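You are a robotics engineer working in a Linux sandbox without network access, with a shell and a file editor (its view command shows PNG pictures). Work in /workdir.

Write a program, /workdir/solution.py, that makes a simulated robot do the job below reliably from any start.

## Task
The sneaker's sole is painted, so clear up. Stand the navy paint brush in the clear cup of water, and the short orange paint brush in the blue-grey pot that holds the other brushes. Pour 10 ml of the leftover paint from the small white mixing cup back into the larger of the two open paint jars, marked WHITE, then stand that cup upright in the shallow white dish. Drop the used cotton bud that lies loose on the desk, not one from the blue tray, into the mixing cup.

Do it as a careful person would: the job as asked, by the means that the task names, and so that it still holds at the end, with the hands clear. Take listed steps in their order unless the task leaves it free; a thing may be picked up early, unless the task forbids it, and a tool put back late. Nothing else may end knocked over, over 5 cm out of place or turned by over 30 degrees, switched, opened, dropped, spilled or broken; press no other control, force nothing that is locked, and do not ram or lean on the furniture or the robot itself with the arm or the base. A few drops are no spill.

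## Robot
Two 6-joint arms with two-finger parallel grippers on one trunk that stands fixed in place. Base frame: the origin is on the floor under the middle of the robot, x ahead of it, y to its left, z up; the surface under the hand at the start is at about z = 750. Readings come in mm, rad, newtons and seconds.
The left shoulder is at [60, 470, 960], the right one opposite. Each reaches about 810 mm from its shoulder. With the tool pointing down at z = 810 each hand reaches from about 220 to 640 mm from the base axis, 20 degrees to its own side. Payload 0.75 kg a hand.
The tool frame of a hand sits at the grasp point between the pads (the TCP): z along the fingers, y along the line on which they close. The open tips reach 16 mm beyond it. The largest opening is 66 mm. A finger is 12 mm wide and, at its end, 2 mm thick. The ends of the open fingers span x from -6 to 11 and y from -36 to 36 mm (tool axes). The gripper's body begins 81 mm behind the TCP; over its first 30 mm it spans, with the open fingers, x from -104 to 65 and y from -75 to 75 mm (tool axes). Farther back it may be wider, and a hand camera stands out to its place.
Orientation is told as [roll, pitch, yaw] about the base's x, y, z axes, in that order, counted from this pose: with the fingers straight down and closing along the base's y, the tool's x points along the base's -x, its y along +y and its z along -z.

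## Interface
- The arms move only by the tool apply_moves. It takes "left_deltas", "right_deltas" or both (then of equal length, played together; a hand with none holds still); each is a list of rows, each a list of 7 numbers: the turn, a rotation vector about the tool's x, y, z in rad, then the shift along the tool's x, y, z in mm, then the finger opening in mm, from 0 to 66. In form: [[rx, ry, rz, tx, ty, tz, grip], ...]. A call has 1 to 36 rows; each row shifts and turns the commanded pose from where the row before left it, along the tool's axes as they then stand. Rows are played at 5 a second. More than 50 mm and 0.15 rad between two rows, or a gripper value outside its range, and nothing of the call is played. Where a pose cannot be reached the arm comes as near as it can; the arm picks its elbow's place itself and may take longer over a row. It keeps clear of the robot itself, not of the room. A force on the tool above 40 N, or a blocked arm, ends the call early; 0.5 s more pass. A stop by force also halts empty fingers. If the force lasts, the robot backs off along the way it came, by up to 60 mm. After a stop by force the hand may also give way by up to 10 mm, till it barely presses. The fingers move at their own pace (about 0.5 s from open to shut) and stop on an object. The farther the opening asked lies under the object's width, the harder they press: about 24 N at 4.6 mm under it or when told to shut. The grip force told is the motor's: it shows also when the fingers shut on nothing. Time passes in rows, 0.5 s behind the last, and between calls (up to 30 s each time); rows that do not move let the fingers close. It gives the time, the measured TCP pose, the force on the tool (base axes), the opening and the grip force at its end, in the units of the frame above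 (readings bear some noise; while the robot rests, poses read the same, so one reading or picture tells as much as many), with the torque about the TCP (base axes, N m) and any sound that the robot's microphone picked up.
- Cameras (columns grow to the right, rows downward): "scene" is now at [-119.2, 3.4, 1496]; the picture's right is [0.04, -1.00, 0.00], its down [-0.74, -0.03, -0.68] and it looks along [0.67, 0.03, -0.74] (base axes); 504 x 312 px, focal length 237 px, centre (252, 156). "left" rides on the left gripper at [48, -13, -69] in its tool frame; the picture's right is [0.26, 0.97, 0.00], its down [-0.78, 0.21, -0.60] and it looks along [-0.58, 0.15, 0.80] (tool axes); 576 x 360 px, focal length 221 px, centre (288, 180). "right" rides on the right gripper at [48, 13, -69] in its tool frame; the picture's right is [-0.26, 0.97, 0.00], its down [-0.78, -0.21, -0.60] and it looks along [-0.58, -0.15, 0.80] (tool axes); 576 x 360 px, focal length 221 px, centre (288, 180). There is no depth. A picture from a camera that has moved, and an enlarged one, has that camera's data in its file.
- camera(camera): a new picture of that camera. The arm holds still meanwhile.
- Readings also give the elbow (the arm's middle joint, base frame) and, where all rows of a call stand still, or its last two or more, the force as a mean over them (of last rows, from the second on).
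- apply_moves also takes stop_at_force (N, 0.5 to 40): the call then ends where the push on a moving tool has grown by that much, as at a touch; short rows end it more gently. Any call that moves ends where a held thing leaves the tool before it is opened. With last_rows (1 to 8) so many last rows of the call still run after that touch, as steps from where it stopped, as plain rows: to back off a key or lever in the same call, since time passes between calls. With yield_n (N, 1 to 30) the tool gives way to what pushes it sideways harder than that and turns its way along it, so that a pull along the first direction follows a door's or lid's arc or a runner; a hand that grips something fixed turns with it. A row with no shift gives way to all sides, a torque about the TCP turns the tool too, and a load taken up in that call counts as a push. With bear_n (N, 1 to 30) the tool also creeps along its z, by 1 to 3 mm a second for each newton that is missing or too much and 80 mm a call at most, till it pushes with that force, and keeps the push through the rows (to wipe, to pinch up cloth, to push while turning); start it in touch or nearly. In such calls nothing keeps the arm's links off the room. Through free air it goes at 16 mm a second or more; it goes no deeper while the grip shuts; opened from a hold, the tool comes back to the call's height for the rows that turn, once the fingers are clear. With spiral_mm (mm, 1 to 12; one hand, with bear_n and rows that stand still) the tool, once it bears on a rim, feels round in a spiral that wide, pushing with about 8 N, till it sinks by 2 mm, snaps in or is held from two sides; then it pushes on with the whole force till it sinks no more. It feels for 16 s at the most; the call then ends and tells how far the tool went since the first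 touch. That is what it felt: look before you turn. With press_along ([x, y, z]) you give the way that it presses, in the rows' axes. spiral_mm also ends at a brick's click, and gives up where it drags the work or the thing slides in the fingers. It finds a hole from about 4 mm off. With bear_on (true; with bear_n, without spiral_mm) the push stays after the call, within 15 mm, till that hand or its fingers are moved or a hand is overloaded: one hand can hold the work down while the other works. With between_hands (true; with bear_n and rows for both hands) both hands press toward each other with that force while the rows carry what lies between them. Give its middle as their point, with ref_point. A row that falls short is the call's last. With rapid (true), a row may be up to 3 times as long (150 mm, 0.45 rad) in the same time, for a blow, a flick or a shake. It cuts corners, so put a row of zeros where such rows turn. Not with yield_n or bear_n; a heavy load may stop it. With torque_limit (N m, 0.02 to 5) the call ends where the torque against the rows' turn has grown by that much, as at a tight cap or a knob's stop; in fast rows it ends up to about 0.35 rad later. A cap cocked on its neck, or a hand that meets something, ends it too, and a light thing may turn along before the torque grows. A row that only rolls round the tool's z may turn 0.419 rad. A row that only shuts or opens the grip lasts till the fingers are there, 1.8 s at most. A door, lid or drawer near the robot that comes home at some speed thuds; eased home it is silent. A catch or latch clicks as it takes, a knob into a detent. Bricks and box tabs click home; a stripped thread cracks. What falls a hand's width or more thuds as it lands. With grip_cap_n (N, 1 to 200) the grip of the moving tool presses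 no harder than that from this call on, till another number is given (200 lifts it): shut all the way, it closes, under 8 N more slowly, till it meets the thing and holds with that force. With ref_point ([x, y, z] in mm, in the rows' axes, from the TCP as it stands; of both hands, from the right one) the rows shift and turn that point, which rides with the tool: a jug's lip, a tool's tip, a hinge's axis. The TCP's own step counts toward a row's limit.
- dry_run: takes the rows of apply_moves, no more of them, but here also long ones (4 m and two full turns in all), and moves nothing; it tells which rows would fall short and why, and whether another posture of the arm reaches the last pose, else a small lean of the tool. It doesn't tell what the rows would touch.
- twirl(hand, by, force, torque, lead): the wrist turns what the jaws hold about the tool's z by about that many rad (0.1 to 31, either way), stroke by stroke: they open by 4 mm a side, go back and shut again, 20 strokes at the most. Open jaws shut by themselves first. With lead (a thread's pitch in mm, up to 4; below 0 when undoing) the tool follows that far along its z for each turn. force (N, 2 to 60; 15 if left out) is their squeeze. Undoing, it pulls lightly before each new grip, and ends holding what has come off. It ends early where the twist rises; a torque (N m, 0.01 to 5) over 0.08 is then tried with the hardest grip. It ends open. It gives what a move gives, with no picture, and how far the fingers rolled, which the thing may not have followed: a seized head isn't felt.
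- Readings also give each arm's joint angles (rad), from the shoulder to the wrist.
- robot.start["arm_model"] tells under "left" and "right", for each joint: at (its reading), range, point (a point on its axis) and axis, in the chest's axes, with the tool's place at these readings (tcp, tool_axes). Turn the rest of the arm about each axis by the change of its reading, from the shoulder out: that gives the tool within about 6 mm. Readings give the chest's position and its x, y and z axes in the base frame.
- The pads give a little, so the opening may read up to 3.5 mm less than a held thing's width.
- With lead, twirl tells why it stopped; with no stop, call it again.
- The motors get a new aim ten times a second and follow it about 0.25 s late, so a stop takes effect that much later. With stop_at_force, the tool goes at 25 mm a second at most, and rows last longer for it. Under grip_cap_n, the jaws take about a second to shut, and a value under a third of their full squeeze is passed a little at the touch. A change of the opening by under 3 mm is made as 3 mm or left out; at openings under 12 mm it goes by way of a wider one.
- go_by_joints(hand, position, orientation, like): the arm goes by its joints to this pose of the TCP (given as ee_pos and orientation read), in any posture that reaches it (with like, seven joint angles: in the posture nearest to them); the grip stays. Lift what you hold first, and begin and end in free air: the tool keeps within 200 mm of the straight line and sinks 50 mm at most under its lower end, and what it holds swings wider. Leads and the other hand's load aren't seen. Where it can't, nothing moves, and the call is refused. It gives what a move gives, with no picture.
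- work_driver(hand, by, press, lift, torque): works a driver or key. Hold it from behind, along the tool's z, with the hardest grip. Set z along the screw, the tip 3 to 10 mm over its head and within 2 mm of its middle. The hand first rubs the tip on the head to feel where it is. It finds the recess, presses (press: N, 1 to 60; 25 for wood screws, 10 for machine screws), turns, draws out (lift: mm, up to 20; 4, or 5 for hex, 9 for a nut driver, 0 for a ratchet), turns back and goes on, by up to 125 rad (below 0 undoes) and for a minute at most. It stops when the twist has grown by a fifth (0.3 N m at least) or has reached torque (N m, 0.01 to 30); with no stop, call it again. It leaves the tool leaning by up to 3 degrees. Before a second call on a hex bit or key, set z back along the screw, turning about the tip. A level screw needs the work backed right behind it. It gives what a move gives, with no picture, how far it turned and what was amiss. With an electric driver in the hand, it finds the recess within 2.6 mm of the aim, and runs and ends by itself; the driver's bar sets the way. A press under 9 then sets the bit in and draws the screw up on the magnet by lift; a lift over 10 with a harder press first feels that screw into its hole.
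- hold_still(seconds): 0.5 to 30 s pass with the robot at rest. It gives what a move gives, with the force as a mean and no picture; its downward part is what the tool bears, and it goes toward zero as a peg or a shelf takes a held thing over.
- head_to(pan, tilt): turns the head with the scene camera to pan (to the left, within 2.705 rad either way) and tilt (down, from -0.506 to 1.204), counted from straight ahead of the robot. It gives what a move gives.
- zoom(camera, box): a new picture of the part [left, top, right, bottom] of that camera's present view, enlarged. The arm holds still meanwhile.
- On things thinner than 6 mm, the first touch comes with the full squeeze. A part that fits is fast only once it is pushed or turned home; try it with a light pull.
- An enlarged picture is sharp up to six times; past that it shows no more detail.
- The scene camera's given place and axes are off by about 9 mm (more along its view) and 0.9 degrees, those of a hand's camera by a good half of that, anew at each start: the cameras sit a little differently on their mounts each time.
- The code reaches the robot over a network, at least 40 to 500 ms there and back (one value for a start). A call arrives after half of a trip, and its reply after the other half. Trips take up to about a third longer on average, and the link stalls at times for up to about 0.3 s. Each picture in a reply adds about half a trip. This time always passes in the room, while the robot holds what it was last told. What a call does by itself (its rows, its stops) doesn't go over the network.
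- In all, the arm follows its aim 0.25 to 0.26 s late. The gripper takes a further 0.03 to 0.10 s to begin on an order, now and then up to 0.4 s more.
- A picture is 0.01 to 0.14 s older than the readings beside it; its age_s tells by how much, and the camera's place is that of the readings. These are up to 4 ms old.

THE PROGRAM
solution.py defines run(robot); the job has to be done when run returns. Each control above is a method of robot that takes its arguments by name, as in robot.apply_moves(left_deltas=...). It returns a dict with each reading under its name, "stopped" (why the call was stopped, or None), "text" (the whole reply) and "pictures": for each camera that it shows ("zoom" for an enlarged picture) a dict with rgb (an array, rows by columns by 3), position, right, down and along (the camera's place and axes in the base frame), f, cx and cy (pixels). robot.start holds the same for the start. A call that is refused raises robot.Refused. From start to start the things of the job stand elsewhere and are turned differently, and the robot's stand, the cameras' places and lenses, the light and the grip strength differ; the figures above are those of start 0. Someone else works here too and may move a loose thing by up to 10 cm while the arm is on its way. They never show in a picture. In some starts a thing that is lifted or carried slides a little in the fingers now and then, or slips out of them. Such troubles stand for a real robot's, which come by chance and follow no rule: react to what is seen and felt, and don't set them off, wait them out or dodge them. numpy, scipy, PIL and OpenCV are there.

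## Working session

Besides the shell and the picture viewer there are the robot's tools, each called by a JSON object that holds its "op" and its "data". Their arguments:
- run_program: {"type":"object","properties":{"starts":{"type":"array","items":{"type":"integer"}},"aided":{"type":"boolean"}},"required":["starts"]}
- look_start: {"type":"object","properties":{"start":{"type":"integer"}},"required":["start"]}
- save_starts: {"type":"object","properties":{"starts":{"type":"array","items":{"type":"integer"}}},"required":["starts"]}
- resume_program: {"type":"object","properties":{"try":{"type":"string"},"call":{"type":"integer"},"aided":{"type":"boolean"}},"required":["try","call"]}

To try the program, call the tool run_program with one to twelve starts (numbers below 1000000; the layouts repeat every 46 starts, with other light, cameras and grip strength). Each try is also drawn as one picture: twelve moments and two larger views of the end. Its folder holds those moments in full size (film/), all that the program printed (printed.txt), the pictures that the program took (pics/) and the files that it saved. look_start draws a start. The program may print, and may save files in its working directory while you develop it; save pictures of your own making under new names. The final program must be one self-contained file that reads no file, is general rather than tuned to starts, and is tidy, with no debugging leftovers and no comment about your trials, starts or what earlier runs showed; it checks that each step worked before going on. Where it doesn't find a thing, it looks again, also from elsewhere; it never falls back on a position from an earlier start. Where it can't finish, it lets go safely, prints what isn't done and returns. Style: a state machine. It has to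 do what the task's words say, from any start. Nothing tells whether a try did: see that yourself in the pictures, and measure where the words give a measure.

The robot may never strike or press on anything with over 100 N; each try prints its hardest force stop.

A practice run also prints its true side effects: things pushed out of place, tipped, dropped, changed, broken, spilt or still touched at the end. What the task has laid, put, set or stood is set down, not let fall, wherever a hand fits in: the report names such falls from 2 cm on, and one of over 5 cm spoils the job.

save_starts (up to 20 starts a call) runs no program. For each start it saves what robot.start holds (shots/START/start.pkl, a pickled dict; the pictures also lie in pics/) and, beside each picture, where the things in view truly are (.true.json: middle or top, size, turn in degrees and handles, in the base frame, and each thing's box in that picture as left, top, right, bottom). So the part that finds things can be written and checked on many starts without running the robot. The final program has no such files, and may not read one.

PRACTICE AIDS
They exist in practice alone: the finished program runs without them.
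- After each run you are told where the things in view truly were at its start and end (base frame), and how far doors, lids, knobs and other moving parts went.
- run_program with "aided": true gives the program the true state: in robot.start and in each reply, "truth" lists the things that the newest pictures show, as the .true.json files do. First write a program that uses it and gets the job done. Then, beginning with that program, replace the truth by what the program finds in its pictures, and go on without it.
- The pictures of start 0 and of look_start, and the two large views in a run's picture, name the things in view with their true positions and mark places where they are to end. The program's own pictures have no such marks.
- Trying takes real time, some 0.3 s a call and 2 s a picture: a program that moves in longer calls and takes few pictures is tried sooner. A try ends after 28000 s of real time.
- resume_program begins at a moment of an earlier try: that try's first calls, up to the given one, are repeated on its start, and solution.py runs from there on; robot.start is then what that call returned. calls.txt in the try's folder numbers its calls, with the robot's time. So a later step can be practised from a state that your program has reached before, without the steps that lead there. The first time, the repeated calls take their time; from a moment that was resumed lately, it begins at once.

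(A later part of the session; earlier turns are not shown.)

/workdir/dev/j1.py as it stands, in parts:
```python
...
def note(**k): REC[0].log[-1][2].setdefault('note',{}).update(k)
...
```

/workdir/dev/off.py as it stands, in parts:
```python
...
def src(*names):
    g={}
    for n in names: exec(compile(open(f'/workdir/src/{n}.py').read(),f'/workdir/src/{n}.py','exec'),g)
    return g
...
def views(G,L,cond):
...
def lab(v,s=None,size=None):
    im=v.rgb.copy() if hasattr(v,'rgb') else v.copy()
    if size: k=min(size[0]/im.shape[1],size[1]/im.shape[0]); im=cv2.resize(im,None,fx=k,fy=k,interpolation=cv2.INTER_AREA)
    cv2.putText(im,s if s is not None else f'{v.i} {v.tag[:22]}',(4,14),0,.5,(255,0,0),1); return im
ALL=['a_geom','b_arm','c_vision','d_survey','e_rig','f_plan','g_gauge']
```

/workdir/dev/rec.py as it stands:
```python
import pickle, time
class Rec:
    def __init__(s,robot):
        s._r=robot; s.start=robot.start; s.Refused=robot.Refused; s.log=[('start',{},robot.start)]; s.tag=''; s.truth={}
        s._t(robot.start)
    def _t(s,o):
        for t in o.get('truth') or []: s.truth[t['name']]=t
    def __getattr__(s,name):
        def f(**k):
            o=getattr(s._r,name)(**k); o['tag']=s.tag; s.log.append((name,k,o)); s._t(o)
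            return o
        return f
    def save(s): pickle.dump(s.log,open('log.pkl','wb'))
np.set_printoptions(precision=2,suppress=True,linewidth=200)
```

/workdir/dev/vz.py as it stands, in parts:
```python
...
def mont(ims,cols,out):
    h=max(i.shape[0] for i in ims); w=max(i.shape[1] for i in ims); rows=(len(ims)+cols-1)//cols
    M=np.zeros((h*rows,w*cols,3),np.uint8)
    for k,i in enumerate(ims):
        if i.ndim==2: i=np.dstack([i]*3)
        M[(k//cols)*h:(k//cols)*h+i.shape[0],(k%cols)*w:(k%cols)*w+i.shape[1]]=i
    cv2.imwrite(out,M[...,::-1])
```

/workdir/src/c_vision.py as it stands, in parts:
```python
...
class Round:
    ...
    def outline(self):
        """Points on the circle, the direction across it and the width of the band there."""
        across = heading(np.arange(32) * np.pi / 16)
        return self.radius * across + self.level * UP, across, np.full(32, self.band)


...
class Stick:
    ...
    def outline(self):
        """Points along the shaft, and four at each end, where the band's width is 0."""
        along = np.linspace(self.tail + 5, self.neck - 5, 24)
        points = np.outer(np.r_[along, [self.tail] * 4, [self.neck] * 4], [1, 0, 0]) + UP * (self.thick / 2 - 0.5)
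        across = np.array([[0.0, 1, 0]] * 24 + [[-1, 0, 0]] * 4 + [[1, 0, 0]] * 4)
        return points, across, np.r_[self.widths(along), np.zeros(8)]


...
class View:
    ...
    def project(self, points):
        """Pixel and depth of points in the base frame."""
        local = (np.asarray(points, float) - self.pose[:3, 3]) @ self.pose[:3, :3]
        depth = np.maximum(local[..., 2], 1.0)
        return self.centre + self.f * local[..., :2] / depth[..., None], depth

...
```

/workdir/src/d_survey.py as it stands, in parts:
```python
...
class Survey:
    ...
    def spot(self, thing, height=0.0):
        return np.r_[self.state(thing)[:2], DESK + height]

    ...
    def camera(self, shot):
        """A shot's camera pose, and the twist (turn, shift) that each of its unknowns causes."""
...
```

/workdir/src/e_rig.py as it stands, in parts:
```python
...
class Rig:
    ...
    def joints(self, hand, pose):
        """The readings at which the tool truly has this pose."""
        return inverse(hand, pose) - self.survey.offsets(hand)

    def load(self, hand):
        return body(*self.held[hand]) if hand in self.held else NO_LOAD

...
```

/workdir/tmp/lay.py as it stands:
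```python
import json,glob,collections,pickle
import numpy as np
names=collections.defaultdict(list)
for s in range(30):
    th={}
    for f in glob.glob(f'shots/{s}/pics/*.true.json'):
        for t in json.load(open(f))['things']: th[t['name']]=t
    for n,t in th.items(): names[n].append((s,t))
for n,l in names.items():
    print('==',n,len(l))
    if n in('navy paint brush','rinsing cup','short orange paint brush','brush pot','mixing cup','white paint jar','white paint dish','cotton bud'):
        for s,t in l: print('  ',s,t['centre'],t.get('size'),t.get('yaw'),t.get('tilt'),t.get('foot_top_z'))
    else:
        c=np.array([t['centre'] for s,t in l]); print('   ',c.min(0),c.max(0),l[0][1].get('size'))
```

View /workdir/start0/pics/000_scene.png

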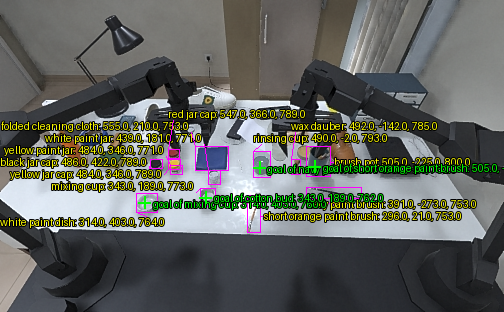

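```bash
cd /workdir; cat runs/010_start2/dbg.txt | cut -c1-220 | head -120; cat dev/vz.py; cat dev/lay.py; ./py dev/lay.py | head -60
```

```text
== wake:navy t=0 call 1
== look_over:navy t=4 call 5
   cup [-6 -1] jar [-6 -1] dish [-7 -1] water [-6 -1] pot [-7  0] navy [-4 -2] orange [-6 -1]
== choose:navy t=4 call 11
== calibrate:navy t=4 call 11 left
== choose:navy t=45 call 25
== calibrate:navy t=45 call 25 right
== choose:navy t=72 call 39
== search:navy t=72 call 39 cotton bud
   cands [(0.82, 269), (0.71, 94), (0.66, 345), (0.66, 6), (0.54, 441)]
   look r water 1.00/0.5/0.0 pot 0.81/0.8/0.0
   look l bud 0.99/1.0/0.3
== choose:navy t=99 call 51
   grasp right  z [ 0.29 -0.25 -0.93] y [ 0.25  0.95 -0.17] 1
== pick:navy t=99 call 51
   look r navy 1.00/0.4/0.0
   !! Trouble('the right arm was stopped: stopped in row 5 (right hand): the force on the tool passed its limit at 40 N (the readings are from after the stop); the commanded pose is now the measured one')
== recover:navy t=112 call 59
== look_over:navy t=115 call 60
   cup [-1  0] jar [0 0] dish [0 0] water [-2  0] pot [-3  0] navy [-2  0] orange [-3  0]
== choose:navy t=119 call 68
   grasp right  z [ 0.29 -0.25 -0.93] y [ 0.25  0.95 -0.17] 1
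== pick:navy t=119 call 68
   look r navy 1.00/0.4/0.0
   shut: width 4.6 force [-5.2  0.4 20.2] toe z -0.4
   hold 0.57 [ 3.5 43.7  3. ] [10.8 -0.8 11.7] width 4.6
== insert:navy t=144 call 83
   look r cup 0.98/1.0/0.0 jar 0.99/1.0/0.0 dish 0.97/0.3/0.0 yellow 0.98/0.5/1.5 red 0.87/0.5/2.1
   hold 0.52 [ 4.3 43.   3. ] [ 9.7 -0.8 11.9] width 4.6
== verify:navy t=166 call 94
   look r cup 0.94/1.0/0.0 jar 1.00/0.6/0.0 water 0.96/1.0/0.0 pot 0.99/0.7/0.4 bud 0.89/1.0/1.1
   look r pot 0.94/1.0/0.5 bud 0.70/0.6/2.0
== look_over:orange t=178 call 103
   cup [0 2] jar [0 3] dish [1 2] water [-1  2] pot [-2  2] orange [-2  3]
== choose:orange t=184 call 111
   grasp right  z [-0.17  0.04 -0.98] y [-0.26 -0.97  0.  ] -1
== pick:orange t=184 call 111
   look r water 0.79/0.3/0.6
   !! Trouble('the orange brush is not where it was')
== recover:orange t=200 call 116
== look_over:orange t=200 call 116
   cup [0 2] jar [0 3] dish [1 2] water [-1  2] pot [-2  2] orange [-2  3]
== choose:orange t=208 call 124
   grasp right  z [-0.17  0.04 -0.98] y [-0.26 -0.97  0.  ] -1
== pick:orange t=208 call 124
   look r orange 0.98/0.4/0.0
   shut: width 5.2 force [ 1.7 -0.6 13.5] toe z -1.8
   hold 0.72 [ 4.  56.   5.2] [ 9.8 -1.8 11.5] width 5.2
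== insert:orange t=235 call 135
   look r cup 0.99/1.0/1.0 jar 1.00/1.0/0.0 dish 0.90/1.0/0.0 yellow 0.90/0.5/2.4 red 0.94/0.5/0.0 green 0.95/0.5/1.3 bud 0.92/1.0/1.0
   hold 0.75 [ 4.4 56.2  4.5] [10.7 -1.7 10.6] width 5.2
== verify:orange t=262 call 144
   look r water 0.94/1.0/0.7 pot 0.95/1.0/0.0
== look_over:mixing t=272 call 149
   cup [1 2] jar [1 3] dish [2 2] water [0 2] pot [-2  2]
== choose:mixing t=277 call 157
   grasp right  z [-0.17  0.04 -0.98] y [-0.26 -0.97  0.  ] -1
== gauge:mixing t=277 call 157
   look l cup 0.98/1.0/0.4 pot 0.91/0.5/1.7 bud 0.87/1.0/1.7
   look l cup 0.97/1.0/0.2 water 0.88/0.7/1.0 bud 0.85/0.8/0.6
   look l cup 0.94/1.0/0.0 jar 1.00/1.0/0.3 bud 0.56/1.0/2.1
   level (np.float32(0.7201712), np.float64(21.699999999999903)) 74.7600000000003
== choose:mixing t=299 call 170
   grasp left  z [ 0.23  0.41 -0.88] y [-0.87  0.5   0.  ] 1
== pick:mixing t=299 call 170
   look l cup 0.94/1.0/0.2 jar 1.00/0.5/0.0 dish 0.99/0.4/1.5 yellow 0.81/0.5/1.6 red 0.88/0.5/1.8
   shut: width 48.1 force [ 0.5 -3.3  4. ] toe z 19.7
   hold 0.44 [-0.2  1.2 -1.4] [-0.5  0.  -4.8] width 48.1
== pour:mixing t=320 call 182
   look l jar 1.00/1.0/0.0 dish 0.93/0.9/0.0
   hold 0.36 [-0.4 -0.4 -0.4] [0.3 0.2 0.2] width 48.0
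   look l jar 0.95/1.0/0.0 dish 0.91/0.8/0.0
   hold 0.36 [ 0.4 -0.2  0.2] [ 0.1  0.2 -0.4] width 48.0
== stand_cup:mixing t=365 call 201
   look l jar 0.67/0.3/2.3 dish 0.91/1.0/0.0
   hold 0.36 [-1.   0.7 -1.2] [-0.1 -0.  -0.4] width 48.0
== verify:mixing t=396 call 212
   look l dish 0.24/1.0/2.1 yellow 0.93/0.5/0.0 red 0.77/0.5/1.8 green 1.00/0.5/0.0 cup 0.36/1.0/0.6
== look_over:cotton t=403 call 217
   jar [0 1] dish MISSING water [-1  1] pot [-3  0] cup MISSING
== choose:cotton t=408 call 225
== search:cotton t=408 call 225 cup in the dish
   cands [(0.77, 766), (0.76, 530), (0.69, 580), (0.68, 831), (0.65, 897)]
   look r water 1.00/0.4/0.7 pot 0.94/0.7/0.0
   look l cup 0.32/1.0/2.1
== choose:cotton t=435 call 237
   grasp left  z [ 0.63 -0.11 -0.77] y [0.17 0.98 0.  ] 1
== pick:cotton t=435 call 237
   look l bud 0.31/1.0/1.7
   !! Trouble('the cotton bud is not where it was')
== recover:cotton t=448 call 245
== look_over:cotton t=448 call 245
   jar [0 1] dish MISSING water [-1  0] pot [-3  0] cup MISSING
== choose:cotton t=455 call 253
== search:cotton t=455 call 253 cup in the dish
   cands [(0.79, 528), (0.72, 765), (0.72, 576), (0.68, 896), (0.66, 834)]
   look l bud 0.20/1.0/2.4
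   look l cup 0.27/1.0/2.0
== choose:cotton t=480 call 263
   grasp left  z [ 0.63 -0.11 -0.77] y [0.17 0.98 0.  ] 1
== pick:cotton t=480 call 263
   look l bud 0.30/1.0/1.8
   !! Trouble('the cotton bud is not where it was')
== recover:cotton t=493 call 271
== look_over:cotton t=493 call 271
   jar [0 1] dish MISSING water [-1  0] pot [-3  0] cup MISSING
== choose:cotton t=500 call 279
== search:cotton t=500 call 279 cup in the dish
   cands [(0.88, 527), (0.73, 764), (0.71, 576), (0.67, 897), (0.66, 822)]
   look l water 0.86/0.3/1.2 bud 0.15/1.0/2.1
   look l cup 0.30/1.0/2.2
== choose:cotton t=524 call 289
   grasp left  z [ 0.63 -0.11 -0.77] y [0.17 0.98 0.  ] 1
== pick:cotton t=524 call 289
   look l bud 0.30/1.0/1.6
   !! Trouble('the cotton bud is not where it was')
== recover:cotton t=536 call 296
== look_over:cotton t=536 call 296
   jar [0 1] dish MISSING water [-1  0] pot [-3  0] cup MISSING
== choose:cotton t=543 call 304
import numpy as np, cv2, pickle
def load(run): return pickle.load(open(f'/workdir/runs/{run}/log.pkl','rb'))
def pics(log):
    out=[]; last=None
    for i,(n,k,o) in enumerate(log):
        if 'left_ee_pos' in o: last=o
        for c,p in o.get('pictures',{}).items():
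            p=dict(p); p['cam']=k.get('camera',c); p['i']=i; p['state']=last; p['truth']=o.get('truth'); p['tag']=o.get('tag') or ''; p['est']=o.get('est'); p['kind']=c; out.append(p)
    return out
def proj(p,P):
    d=np.asarray(P,float)-p['position']; z=d@p['along']
    return np.stack([p['cx']+p['f']*(d@p['right'])/z,p['cy']+p['f']*(d@p['down'])/z],-1),z
def circ(c,r,n=90):
    a=np.linspace(0,2*np.pi,n); return np.array(c,float)+r*np.stack([np.cos(a),np.sin(a),0*a],1)
def draw(img,uv,col,s=1,closed=False):
    cv2.polylines(img,[np.round(((uv)*s-0.5)*16).astype(np.int32)],closed,col,1,cv2.LINE_AA,4)
def overlay(p,truth,s=1.6):
    img=cv2.resize(p['rgb'],None,fx=s,fy=s,interpolation=cv2.INTER_CUBIC)
    for t in truth:
        if 'size' not in t: continue
        c=np.array(t['centre'])
        if t['size'][0]<1.2*t['size'][1]:
            P=circ([c[0],c[1],t['foot_top_z'][1]],t['size'][0]/2)
        else:
            a=np.radians(t['yaw']); e=np.radians(t['tilt']); d=np.array([np.cos(a)*np.cos(e),np.sin(a)*np.cos(e),np.sin(e)])*t['size'][0]/2
            P=np.array([c-d,c+d])
        uv,z=proj(p,P)
        if z.min()>10: draw(img,uv,(255,0,0),s)
    return img
def mont(ims,cols,out):
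    h=max(i.shape[0] for i in ims); w=max(i.shape[1] for i in ims); rows=(len(ims)+cols-1)//cols
    M=np.zeros((h*rows,w*cols,3),np.uint8)
    for k,i in enumerate(ims):
        if i.ndim==2: i=np.dstack([i]*3)
        M[(k//cols)*h:(k//cols)*h+i.shape[0],(k%cols)*w:(k%cols)*w+i.shape[1]]=i
    cv2.imwrite(out,M[...,::-1])
import json,glob,numpy as np
def layout(s):
    T={}
    for f in sorted(glob.glob(f'/workdir/shots/{s}/pics/*.true.json')):
        for t in json.load(open(f))['things']: T.setdefault(t['name'],t)
    return T
if __name__=='__main__':
    N=['navy paint brush','short orange paint brush','rinsing cup','brush pot','mixing cup','white paint jar','white paint dish','cotton bud']
    for s in range(30):
        T=layout(s); o=f'{s:2d} '
        for n in N:
            t=T.get(n); o+=('-' if t is None else '%d,%d'%tuple(t['centre'][:2])+(',%d'%t['yaw'] if t['size'][0]>2*t['size'][1] else '')).ljust(14 if 'brush'==n[-5:] else 9)
        if 'cotton bud' in T:
            b=np.array(T['cotton bud']['centre'][:2]); o+=' L%d R%d g%d'%(np.hypot(*(b-[60,470])),np.hypot(*(b-[60,-470])),np.hypot(*(b-T['rinsing cup']['centre'][:2])))
        print(o)
    seen={}
    for s in range(30):
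        T=layout(s); dy=T['brush pot']['centre'][1]+225; dx=T['brush pot']['centre'][0]-505
        for n,t in T.items():
            if n not in N and 'size' in t and n not in seen and 380<t['centre'][0]-dx<720 and abs(t['centre'][1]-dy)<480 and t['centre'][2]>750: seen[n]=(t['centre'][0]-dx,t['centre'][1]-dy,t['size'][0],t['size'][1],t['foot_top_z'][1],t['yaw'])
    print('; '.join(f'{n} '+','.join('%d'%x for x in v) for n,v in seen.items()))
 0 391,-273,79   296,21,166    490,-2   505,-225 343,189  439,181  314,403  514,84,-163 L595 R716 g89
 1 385,-324,97   287,-37,-86   460,-56  505,-325 391,81   320,89   262,199  556,-80,34 L740 R630 g98
 2 303,-379,-15  324,-217,-22  457,-94  505,-275 335,107  318,179  328,353  561,17,-10 L675 R698 g152
 3 281,-258,-51  260,-68,58    500,-85  505,-275 355,145  402,233  255,275  565,29,105 L670 R709 g131
 4 294,-228,-91  259,-158,-92  477,-119 505,-325 405,-4   440,96   371,257  573,-67,132 L742 R652 g109
 5 371,-282,-1   372,-69,85    488,-12  505,-225 252,189  454,267  360,398  466,126,-107 L532 R721 g139
 6 297,-205,112  286,-47,-161  496,-62  505,-275 426,59   353,127  237,323  -        
 7 269,-318,-39  233,-121,94   452,-55  455,-275 356,-63  268,81   341,289  408,58,131 L539 R632 g121
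 8 278,-353,-140 231,-196,109  456,-113 505,-325 242,-55  352,152  295,342  548,-5,-158 L681 R674 g141
 9 282,-379,40   242,-5,0      446,-163 455,-325 250,-107 401,167  241,124  459,-72,145 L673 R563 g91
10 295,-434,87   308,-222,-36  432,-173 455,-325 388,-78  360,68   269,165  519,-16,57 L668 R645 g179
11 337,-198,132  290,-33,113   588,75   555,-175 428,30   483,273  387,239  590,165,17 L611 R827 g90
12 342,-373,115  343,-69,-120  480,-115 505,-325 238,-61  317,63   238,220  549,-91,112 L744 R618 g73
13 357,-349,-59  260,-174,-95  479,-150 505,-325 264,-35  368,114  290,115  490,-81,-11 L698 R579 g69
14 248,-185,-59  322,-8,-81    455,-64  505,-225 419,71   382,160  402,409  535,26,74 L650 R686 g120
15 279,-247,-103 289,-81,167   477,-164 505,-325 286,12   446,118  243,166  565,26,13 L672 R707 g209
16 268,-363,-36  314,-138,85   496,-113 505,-275 443,-29  391,118  275,369  467,50,-148 L584 R660 g165
17 258,-220,93   369,-42,-156  497,6    505,-225 371,89   445,173  373,328  499,78,10 L588 R702 g72
18 328,-138,-120 462,8,90      539,-103 555,-275 289,124  496,201  281,301  -        
19 301,-312,-180 343,-180,-144 475,-1   505,-225 408,130  357,311  335,425  553,83,-152 L626 R740 g114
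20 418,-284,75   408,-95,60    535,58   555,-175 401,32   447,319  298,341  555,151,-8 L588 R794 g95
21 378,-335,-74  284,-196,74   480,-129 505,-325 246,8    419,138  282,196  555,7,161 L677 R687 g155
22 301,-348,-20  293,-191,96   484,-113 505,-325 250,-50  313,77   352,327  523,2,28  L658 R661 g121
23 246,-268,-64  265,-115,-18  444,-60  455,-275 314,67   396,52   299,273  543,-32,-94 L696 R652 g102
24 313,-309,-134 377,-90,119   472,-175 505,-325 364,37   408,173  353,269  -        
25 327,-90,-64   337,53,165    526,67   555,-175 340,170  419,218  347,305  -        
26 333,-220,-46  255,-77,-149  455,-50  505,-225 257,192  450,254  353,157  520,60,132 L616 R701 g127
27 301,-298,129  302,20,-169   408,-65  455,-225 287,138  360,266  298,421  432,95,71 L528 R676 g161
28 351,-165,-164 341,-85,174   569,9    505,-225 431,-13  398,249  237,188  487,62,-151 L590 R682 g97
29 272,-350,151  374,-154,33   496,-163 505,-325 416,-35  338,81   345,327  -        
red paint brush 485,-232,190,13,920,179; yellow paint brush 484,-219,190,7,920,-178; wax dauber 492,-142,32,32,820,-180; yellow jar cap 484,346,44,43,795,-90; yellow paint jar 484,346,42,42,792,-90; black jar cap 486,422,44,43,795,-90; red jar cap 547,366,44,43,795,-90; red paint jar 547,366,42,42,792,-90; open wax tin 590,-195,74,74,770,180; black paint jar 486,422,42,42,792,-90; brown sneaker 629,-335,285,102,853,-176; grey insole 682,-77,270,88,754,3
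```

```bash
cd /workdir; cat > tmp/s1.py <<'E'
from off import *
G=src(*ALL); L=load('010_start0')
V=views(G,L,lambda t,n,k: 'look' in t and 'look_over' not in t)
TH={t.name:t for t in [G[n] for n in 'CUP JAR DISH GLASS POT NAVY ORANGE BUD CUP_IN_DISH'.split()]+G['CAPS']}
ims=[]
for v in V:
    if v.i in (45,46,49,50,55,56,197,196) or 44<v.i<57:
        im=v.rgb.copy()
        for n,s in v.note['marks'].items():
            uv,z=v.project(G['place'](G['lying_at'](s),TH[n].outline()[0]))
            for u,d in zip(uv,z):
                if d>5 and abs(u).max()<5000: cv2.circle(im,tuple(np.round((u-.5)*16).astype(int)),10,(255,0,0),-1,cv2.LINE_AA,4)
        ims.append(lab(im,f'{v.i} {v.tag}')); print(v.i,v.tag,v.f,v.note['marks'].get('cotton bud'))
mont(ims,2,'tmp/a.png')
E
./py tmp/s1.py
```

```text
47 search:navy/look/picture 220.8 [514.    84.    -2.84]
48 search:navy/look 308.3 [514.    84.    -2.84]
55 pick:navy/look/picture 220.8 [500.52  42.13  -3.79]
197 pick:mixing/look/picture 220.8 [499.24  41.33  -3.82]
```

View /workdir/tmp/a.png

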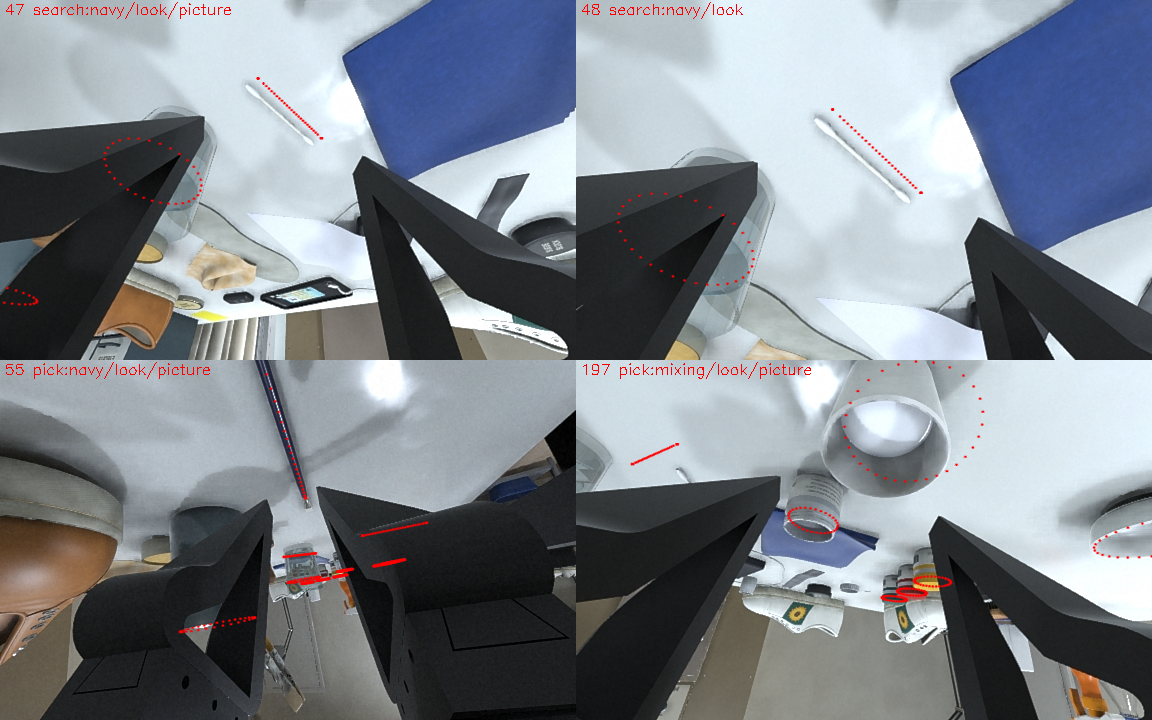

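```bash
cd /workdir; cat > dev/replay.py <<'E'
# feeds a logged run to the current code; moves jump to the state before the next picture
from off import *
class Done(BaseException): pass
class Replay:
    class Refused(Exception): pass
    def __init__(s,L,stop=10**9): s.L=L; s.i=0; s.start=L[0][2]; s.stop=stop
    def __getattr__(s,name):
        def f(**k):
            L=s.L; j=s.i+1
            if name in('camera','zoom'):
                while j<len(L) and not L[j][2].get('pictures'): j+=1
                if j>=min(len(L),s.stop) or L[j][0]!=name or L[j][1]['camera']!=k['camera']: print('diverged at',j,name,k); raise Done
                s.i=j; return dict(L[j][2])
            while j<len(L) and not L[j][2].get('pictures'): j+=1
            j=min(j,len(L))-1
            while 'left_ee_pos' not in L[j][2]: j-=1
            return dict(L[j][2],stopped=None,text='')
        return f
def build(*extra):
    import os; os.makedirs('/tmp/rp',exist_ok=True); os.chdir('/tmp/rp'); g={}
    for n in sorted(glob.glob('/workdir/src/[a-h]_*.py'))+['/workdir/dev/'+e for e in extra]: exec(compile(open(n).read(),n,'exec'),g)
    return g
E
cat > tmp/r1.py <<'E'
from replay import *
G=build('rec.py','j1.py','j2.py'); L=load('010_start0'); R=Replay(L,199)
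S=G['Survey']; ab=S.absorb; DEG=G['DEG']
def absorb(self,shot,views,*a,**k):
    p0=self.camera(shot)[0]; o=ab(self,shot,views,*a,**k); p1=self.camera(shot)[0]
    if shot.hand!='head': print(R.i,shot.hand,'moved %.1f mm %.2f deg'%(G['gap'](p0,p1)[0],G['gap'](p0,p1)[1]/DEG),(self.x[self.joints[shot.hand]]/DEG).round(1),(self.x[self.latest[shot.hand]]/DEG).round(1),' '.join('%s%.0f'%(t.name[:4],np.degrees(np.arcsin(G['unit'](p1[:3,3]-self.spot(t,getattr(t,'level',0)))[2]))) for t,s in o.items() if s.clear))
    return o
S.absorb=absorb
try: G['run'](R)
except Done: pass
E
time ./py tmp/r1.py | cut -c1-220
```

```text
22 left moved 9.9 mm 1.34 deg [-2.2 -1.2  0.6  6.2 -0.9  3.7] [-0.  -0.   0.   0.1 -0.   0. ] mixi78 whit65 cup 49 brus27 oran69
22 left moved 5.7 mm 0.70 deg [-1.4 -2.5  2.6  5.5 -2.   5.1] [ 0.1  0.1 -0.   0.1 -0.2  0.2] mixi65 whit68 yell45 red 41 gree37 oran70
22 left moved 3.8 mm 0.90 deg [-1.5 -2.5  2.6  5.5 -1.9  5. ] [-0.1 -0.1  0.1 -0.   0.1 -0.1] mixi73 whit65 cup 51 brus27 oran70
22 left moved 3.2 mm 0.52 deg [-1.6 -2.7  3.   5.3 -2.1  5. ] [-0.2  0.1 -0.2 -0.3 -0.2  0. ] cup 57 navy38 oran66
36 right moved 8.8 mm 1.36 deg [-0.7  0.3 -0.3 -0.6  1.2  1. ] [-0.  0. -0. -0.  0.  0.] cup 50 brus53 navy70 oran58
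36 right moved 8.6 mm 0.33 deg [-0.6  0.4 -0.2 -0.5  0.8  1.1] [ 0.   0.  -0.   0.  -0.1  0. ] mixi41 whit42 whit29 oran60
36 right moved 7.3 mm 1.51 deg [-0.5  0.4 -0.2 -0.6  0.9  1.2] [ 0.  -0.   0.  -0.1  0.1  0. ] cup 52 brus53 navy67 oran58
36 right moved 1.6 mm 0.58 deg [-0.5  0.3 -0.1 -0.6  1.   1.3] [ 0.  -0.   0.   0.   0.1  0. ] cup 66 brus54 navy61
42 right moved 3.2 mm 0.19 deg [-0.3 -0.1  0.5 -0.6  0.8  1.6] [ 0.1 -0.  -0.   0.1 -0.   0. ] brus82
48 left moved 0.0 mm 0.00 deg [-1.4 -2.8  3.2  5.4 -2.1  4.9] [0. 0. 0. 0. 0. 0.] 
55 right moved 3.1 mm 0.73 deg [-0.2 -0.4  1.  -0.6  0.5  1.9] [-0.1  0.1  0.   0.  -0.1  0.1] cup 4 navy34 cott11
69 right moved 1.6 mm 0.58 deg [-0.2  0.   0.4 -0.5  0.8  2. ] [-0.   0.1  0.1  0.1  0.2 -0.1] mixi45 whit48 yell34 red 32 gree30 oran62
80 right moved 0.3 mm 0.34 deg [-0.2 -0.   0.5 -0.5  0.8  2. ] [-0.1  0.  -0.   0.2 -0.   0.1] mixi40 cup 61
84 right moved 1.1 mm 0.21 deg [-0.2 -0.1  0.7 -0.5  0.7  2. ] [ 0.1  0.  -0.   0.  -0.1  0.2] brus74 oran45
97 right moved 0.0 mm 0.00 deg [-0.2 -0.1  0.7 -0.5  0.7  2. ] [0. 0. 0. 0. 0. 0.] 
trouble: the orange brush is not where it was
109 right moved 0.0 mm 0.00 deg [-0.2 -0.1  0.7 -0.5  0.7  2. ] [0. 0. 0. 0. 0. 0.] 
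trouble: the orange brush is not where it was
123 right moved 0.0 mm 0.00 deg [-0.2 -0.1  0.7 -0.5  0.7  2. ] [0. 0. 0. 0. 0. 0.] 
trouble: the orange brush is not where it was
135 right moved 1.9 mm 0.51 deg [-0.  -0.   0.4 -0.6  0.8  2.3] [ 0.  -0.1 -0.  -0.1  0.1  0.2] brus4
trouble: the orange brush is not where it was
151 right moved 0.0 mm 0.00 deg [-0.  -0.   0.4 -0.6  0.8  2.3] [0. 0. 0. 0. 0. 0.] 
trouble: the orange brush is not where it was
165 right moved 0.0 mm 0.00 deg [-0.  -0.   0.4 -0.6  0.8  2.3] [0. 0. 0. 0. 0. 0.] 
trouble: the orange brush is not where it was
184 left moved 8.5 mm 0.59 deg [-1.5 -2.4  2.4  5.2 -1.8  4.6] [-0.3  0.2 -0.3 -0.5 -0.2  0. ] mixi65 whit45 brus6 oran35
188 left moved 1.6 mm 0.12 deg [-1.5 -2.5  2.6  5.2 -1.8  4.6] [ 0.  -0.1  0.1 -0.   0.1 -0. ] mixi81 whit46
192 left moved 4.0 mm 0.70 deg [-1.4 -2.5  2.6  5.1 -2.   4.5] [ 0.5 -0.1  0.2  0.3 -0.1 -0.1] mixi61 whit34
197 left moved 10.9 mm 1.39 deg [-1.5 -1.3  0.7  4.9 -1.3  4.3] [ 0.3 -0.4 -0.2  0.5 -0.1  0.8] whit21 red 13 gree11
trouble: the mixing cup is not where it was
diverged at 200 zoom {'camera': 'scene', 'box': [70.0, 74.0, 196.0, 152.0]}
real	0m28.666s
user	0m29.395s
sys	0m0.897s
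```

```bash
cd /workdir; cat > tmp/s2.py <<'E'
from off import *
G=src(*ALL); ims=[]
for run in('010_start0','010_start2'):
    L=load(run)
    for v in views(G,L,lambda t,n,k: t.startswith('insert')):
        print(run,v.i,v.tag,v.rgb.shape,v.f); ims.append(lab(v,size=(640,420)))
mont(ims,2,'tmp/a.png')
ims=[]
for run in('010_start0','010_start2'):
    L=load(run)
    for v in views(G,L,lambda t,n,k: t.startswith('verify') and n=='zoom'):
        print(run,v.i,v.tag,v.rgb.shape,v.f); ims.append(lab(v,size=(640,420)))
mont(ims,2,'tmp/b.png')
E
./py tmp/s2.py
```

```text
010_start0 69 insert:navy/look/picture (360, 576, 3) 220.8
010_start0 70 insert:navy/head_view (312, 504, 3) 948.5
010_start2 87 insert:navy/look/picture (360, 576, 3) 220.8
010_start2 88 insert:navy/head_view (312, 504, 3) 826.7
010_start2 138 insert:orange/look/picture (360, 576, 3) 220.8
010_start2 139 insert:orange/head_view (312, 504, 3) 826.7
010_start0 80 verify:navy/look (360, 576, 3) 541.5
010_start0 84 verify:navy/look (360, 576, 3) 476.7
010_start2 98 verify:navy/look (360, 576, 3) 594.3
010_start2 102 verify:navy/look (360, 576, 3) 448.8
010_start2 148 verify:orange/look (360, 576, 3) 509.2
010_start2 216 verify:mixing/look (360, 576, 3) 414.8
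```

View /workdir/tmp/a.png

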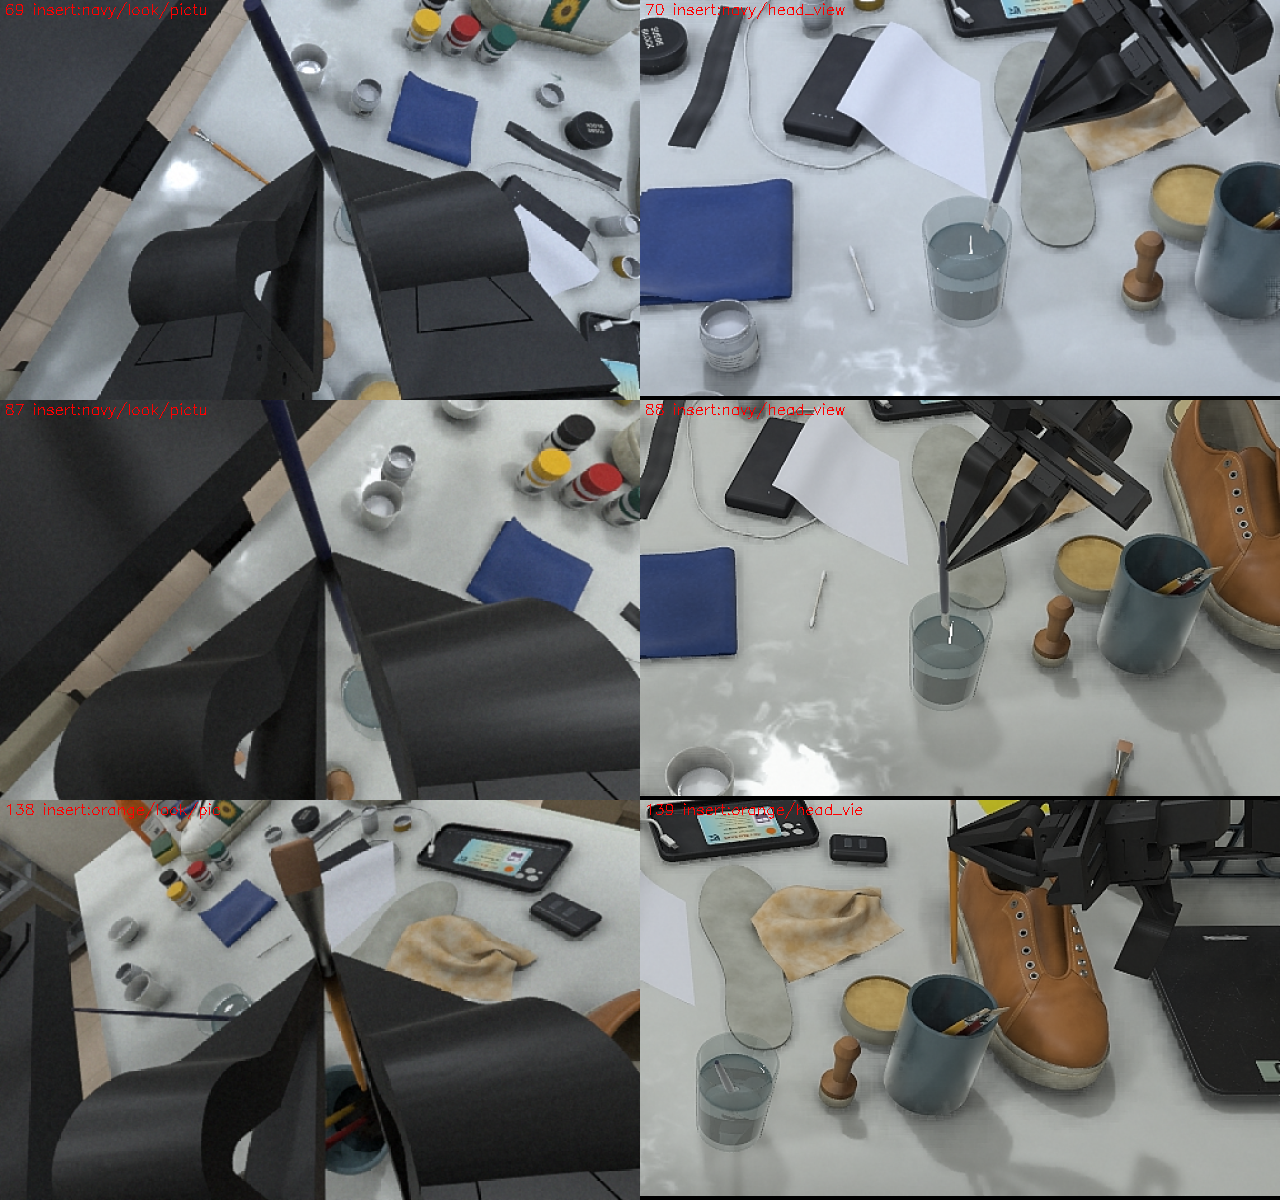

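View /workdir/tmp/b.png

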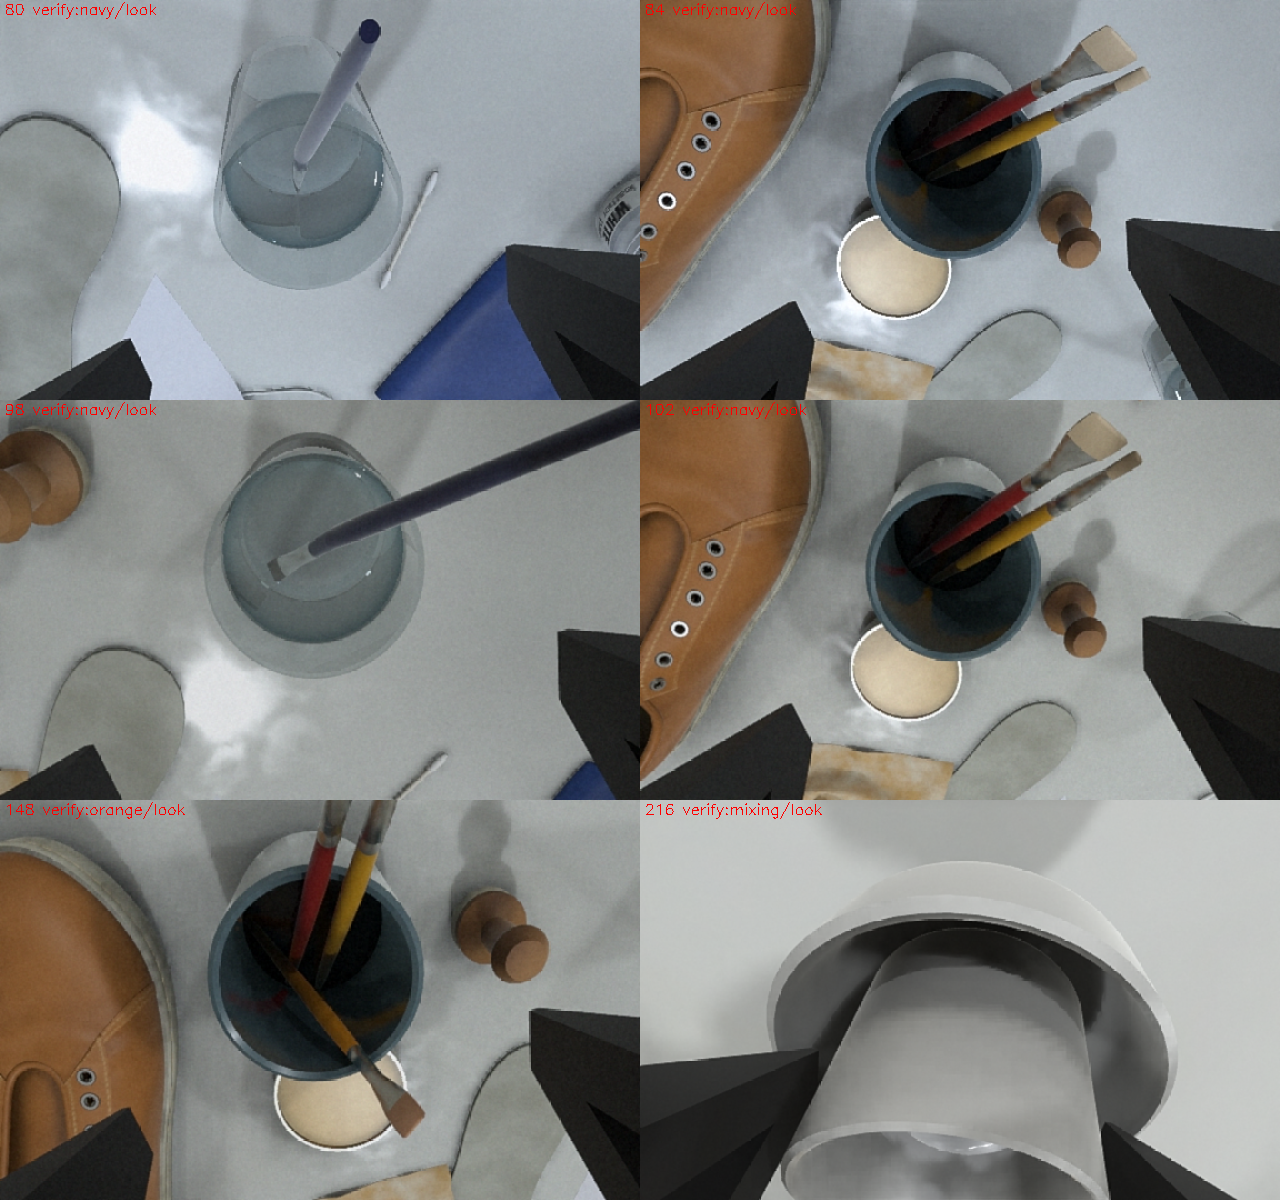

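```bash
cd /workdir; tail -32 solution.py; cat runs/012_start2/printed.txt | cut -c1-330 | head -24
```

```text
import numpy as np
from scipy.spatial.transform import Rotation
def run(robot):
    o=robot.start
    def show(o): print(o['clock'],o['right_ee_pos'],o['right_contact_force'],o['right_grip_width'],o['stopped'] if 'stopped' in o else '', [l for l in o.get('text','').split('\n') if not l.startswith(('left','right','chest','head','clock','stops'))])
    R=Rotation.from_euler('xyz',o['right_orientation']).as_matrix()@np.diag([-1,1,-1.]); down=R.T@[0,0,-1.]
    for n,f in((20,2),(18,4)):
        show(robot.apply_moves(right_deltas=[[0,0,0,0,0,0,24]]*n,bear_n=f,press_along=down.tolist()))
        show(robot.hold_still(seconds=.5))
        show(robot.apply_moves(right_deltas=[[0,0,0,*(-down*5),24]]*5))
        show(robot.apply_moves(right_deltas=[[0,0,0,*(down*4),24]]*4))
    show(robot.apply_moves(right_deltas=[[0,0,0,0,0,0,24]]*20+[[0,0,0,0,0,0,0]]*6,bear_n=3,press_along=down.tolist()))
    show(robot.apply_moves(right_deltas=[[0,0,0,*(-down*8),0]]*6))
138.1 [272.3, -360.7, 769.8] [-2.7, -3.9, 9.2] 23.7 None []
139.4 [272.3, -360.7, 769.8] [-3.0, -3.3, 10.0] 23.6 None []
141.2 [269.6, -362.8, 787.4] [1.5, 1.3, -11.1] 24.1 None []
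142.8 [272.2, -361.0, 778.7] [-1.7, -1.3, 6.1] 24.1 None []
147.2 [272.6, -360.4, 769.9] [-3.8, -0.9, 14.5] 23.6 None []
148.5 [272.7, -360.3, 769.9] [-4.9, -1.1, 14.1] 23.6 None []
150.3 [269.6, -362.4, 786.6] [2.4, 1.8, -11.1] 24.1 None []
152.0 [272.6, -359.9, 777.8] [1.3, 0.8, 7.3] 24.1 None []
159.0 [272.0, -360.5, 768.1] [-2.8, 2.3, 9.8] 4.6 None []
161.0 [267.3, -363.9, 808.8] [-1.2, -2.1, -10.6] 4.6 None []
```

```bash
cd /workdir; cat tmp/tr.py; ./py tmp/tr.py 010_start2 left 170 214 2>&1 | cut -c1-170
```

```text
from off import *
from scipy.spatial.transform import Rotation
G=src('a_geom','b_arm','c_vision','d_survey','e_rig'); globals().update(G)
L=load(sys.argv[1]); h=sys.argv[2]; off=None
for i in range(int(sys.argv[4])+1):
    n,k,o=L[i]
    if h+'_ee_pos' in o: q=readq(G,o,h)
    if 'note' in o: off=inverse(h,o['note']['tools'][h])-q
    if i<int(sys.argv[3]): continue
    if h+'_ee_pos' in o and n!='hold_still':
        T=forward(h,q+off); R=np.array(k.get(h+'_deltas',[[0]*7]))
        print(i,n[:5],o['tag'][-14:],len(R),'sum',R[:,3:6].sum(0).round(1),'tcp',T[:3,3].round(1),'toe %.1f'%(min(place(T,[[x,y,16] for x in(-5.5,8.3) for y in(-1,1)])[:,2])-750),'F',o[h+'_contact_force'],'w',o[h+'_grip_width'],'t',o['clock'],(o['stopped'] or '')[:16])
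    else: print(i,n,o['tag'])
170 apply ixing/set_grip 3 sum [0. 0. 0.] tcp [330.  111.3 844.7] toe 77.6 F [8.9, -11.3, -4.8] w 66.0 t 301.5 
171 apply pick:mixing 15 sum [ 7.  -0.5 27. ] tcp [334.1 107.6 834.4] toe 66.4 F [2.4, -3.8, 4.7] w 66.0 t 305.4 
172 hold_still pick:mixing/look/picture
173 camera pick:mixing/look/picture
174 apply pick:mixing 4 sum [ 8.7 -0.9 20.6] tcp [333.7 107.6 812. ] toe 43.9 F [0.1, -1.3, 5.4] w 66.0 t 309.0 
175 apply pick:mixing 1 sum [-1.1 -4.  -6.2] tcp [335.2 106.6 814.3] toe 46.3 F [-7.9, 16.9, 3.2] w 66.0 t 310.0 
176 apply pick:mixing 1 sum [0.5 2.9 4.6] tcp [335.5 106.6 812.6] toe 44.6 F [2.4, -5.5, 4.8] w 66.0 t 311.0 
177 apply pick:mixing 6 sum [10.1  0.6 21.1] tcp [334.6 107.8 790.5] toe 22.5 F [1.6, -3.2, 4.4] w 66.0 t 313.0 
178 apply ixing/set_grip 3 sum [-0.  0.  0.] tcp [333.9 109.  787.7] toe 19.7 F [0.5, -3.3, 4.0] w 48.1 t 315.6 
179 apply pick:mixing 10 sum [-31.5  -5.1 -73.4] tcp [333.8 106.1 848.6] toe 80.6 F [1.4, -3.0, -8.5] w 48.1 t 318.4 
180 hold_still pick:mixing/picture
181 camera pick:mixing/picture
182 apply pour:mixing 6 sum [34.9 51.6 -0.8] tcp [277.2 105.1 840.7] toe 72.7 F [8.1, -19.1, -4.6] w 48.1 t 322.6 
183 apply pour:mixing 18 sum [ 1.8 -1.9  1.7] tcp [272.7 104.2 838. ] toe 71.6 F [9.7, -15.0, -4.4] w 48.0 t 327.0 
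184 hold_still pour:mixing/look/picture
185 camera pour:mixing/look/picture
186 zoom pour:mixing/look
187 apply pour:mixing 10 sum [-60.3  -0.2  -6.2] tcp [305.7 154.8 836.6] toe 69.8 F [10.8, -11.7, -4.9] w 48.0 t 332.4 
188 apply pour:mixing 1 sum [-1.   1.8  1.5] tcp [304.7 156.7 834.9] toe 68.1 F [10.8, -12.5, -3.8] w 48.0 t 333.4 
189 apply pour:mixing 21 sum [-16.6  -0.8  10.8] tcp [311.4 164.5 826.7] toe 61.5 F [2.0, -2.3, 4.3] w 48.0 t 338.6 
190 apply pour:mixing 1 sum [2.7 2.7 3.5] tcp [306.4 164.4 824.8] toe 59.7 F [-8.5, 4.5, 4.5] w 48.0 t 339.6 
191 apply pour:mixing 1 sum [-1.8 -3.2 -3.6] tcp [308.  167.2 823.9] toe 58.8 F [-9.5, 4.1, 2.8] w 48.0 t 340.6 
192 apply pour:mixing 1 sum [ 11.4 -10.3  -8.6] tcp [311.2 164.1 827.4] toe 62.3 F [0.5, 1.2, -8.0] w 48.0 t 341.6 
193 apply pour:mixing 1 sum [-9.3 14.2 11.2] tcp [308.3 163.7 828.1] toe 63.0 F [2.5, -2.2, 5.1] w 48.0 t 342.6 
194 hold_still pour:mixing
195 apply pour:mixing 22 sum [80.9 -0.5 12.9] tcp [272.  106.6 832.4] toe 65.9 F [-8.3, 13.5, 1.3] w 48.0 t 355.6 
196 apply pour:mixing 1 sum [  6.2  -7.3 -18.2] tcp [272.7 102.8 835.5] toe 69.0 F [0.3, 1.0, -7.2] w 48.0 t 356.7 
197 hold_still pour:mixing/look/picture
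198 camera pour:mixing/look/picture
199 zoom pour:mixing/look
200 apply pour:mixing 23 sum [-10.    7.5  15.1] tcp [275.7 105.8 838. ] toe 70.0 F [-4.5, 15.0, 1.3] w 48.0 t 364.8 
201 apply and_cup:mixing 20 sum [-116.7   84.6   76.8] tcp [281.6 263.9 826.2] toe 58.2 F [1.1, -3.8, 6.8] w 48.0 t 369.7 
202 apply and_cup:mixing 18 sum [  0.6  -4.  -11.4] tcp [277.3 262.2 826.1] toe 59.6 F [7.0, -6.6, -7.0] w 48.0 t 374.1 
203 hold_still stand_cup:mixing/look/picture
204 camera stand_cup:mixing/look/picture
205 zoom stand_cup:mixing/look
206 apply and_cup:mixing 18 sum [-104.8   14.5   17.4] tcp [330.2 354.1 837.6] toe 69.6 F [1.7, -0.2, 4.4] w 48.0 t 381.3 
207 apply and_cup:mixing 6 sum [14.  -1.2 28.1] tcp [330.1 356.  806.3] toe 38.2 F [0.1, -1.4, 6.2] w 48.0 t 383.3 
208 apply and_cup:mixing 6 sum [ 6.4 -0.9 11.4] tcp [329.9 357.1 793.7] toe 25.7 F [-4.9, 1.7, 11.0] w 48.0 t 385.3 
209 apply and_cup:mixing 1 sum [ 0.6 -1.2 -0.1] tcp [330.5 356.6 793.8] toe 25.8 F [-2.4, 0.8, 11.4] w 48.0 t 386.3 
210 apply ixing/set_grip 3 sum [ 0. -0. -0.] tcp [330.4 356.2 793.8] toe 25.8 F [-1.1, 0.3, 0.4] w 58.3 t 393.4 
211 apply and_cup:mixing 9 sum [-28.7  -4.3 -59.3] tcp [328.9 355.1 848.3] toe 80.3 F [0.8, -0.1, -10.4] w 58.5 t 396.0 
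212 apply ixing/set_grip 3 sum [ 0. -0.  0.] tcp [329.1 354.9 848.7] toe 80.7 F [-0.6, 0.0, -9.7] w 58.5 t 397.4 
213 apply verify:mixing 19 sum [-20.3   0.1   4.2] tcp [334.9 353.2 858.6] toe 92.5 F [1.1, -1.9, 6.6] w 58.6 t 402.1 
214 hold_still verify:mixing/look/picture
```

```bash
cd /workdir; cat > tmp/s3.py <<'E'
from off import *
G=src(*ALL); ims=[]
L=load('010_start2')
for v in views(G,L,lambda t,n,k: t.startswith('pour') or t.startswith('pick:mix')):
    print(v.i,v.tag,v.rgb.shape,v.f); ims.append(lab(v,size=(640,400)))
mont(ims,2,'tmp/a.png')
E
./py tmp/s3.py
```

```text
173 pick:mixing/look/picture (360, 576, 3) 220.8
181 pick:mixing/picture (360, 576, 3) 220.8
185 pour:mixing/look/picture (360, 576, 3) 220.8
186 pour:mixing/look (360, 576, 3) 883.2
198 pour:mixing/look/picture (360, 576, 3) 220.8
199 pour:mixing/look (360, 576, 3) 883.2
```

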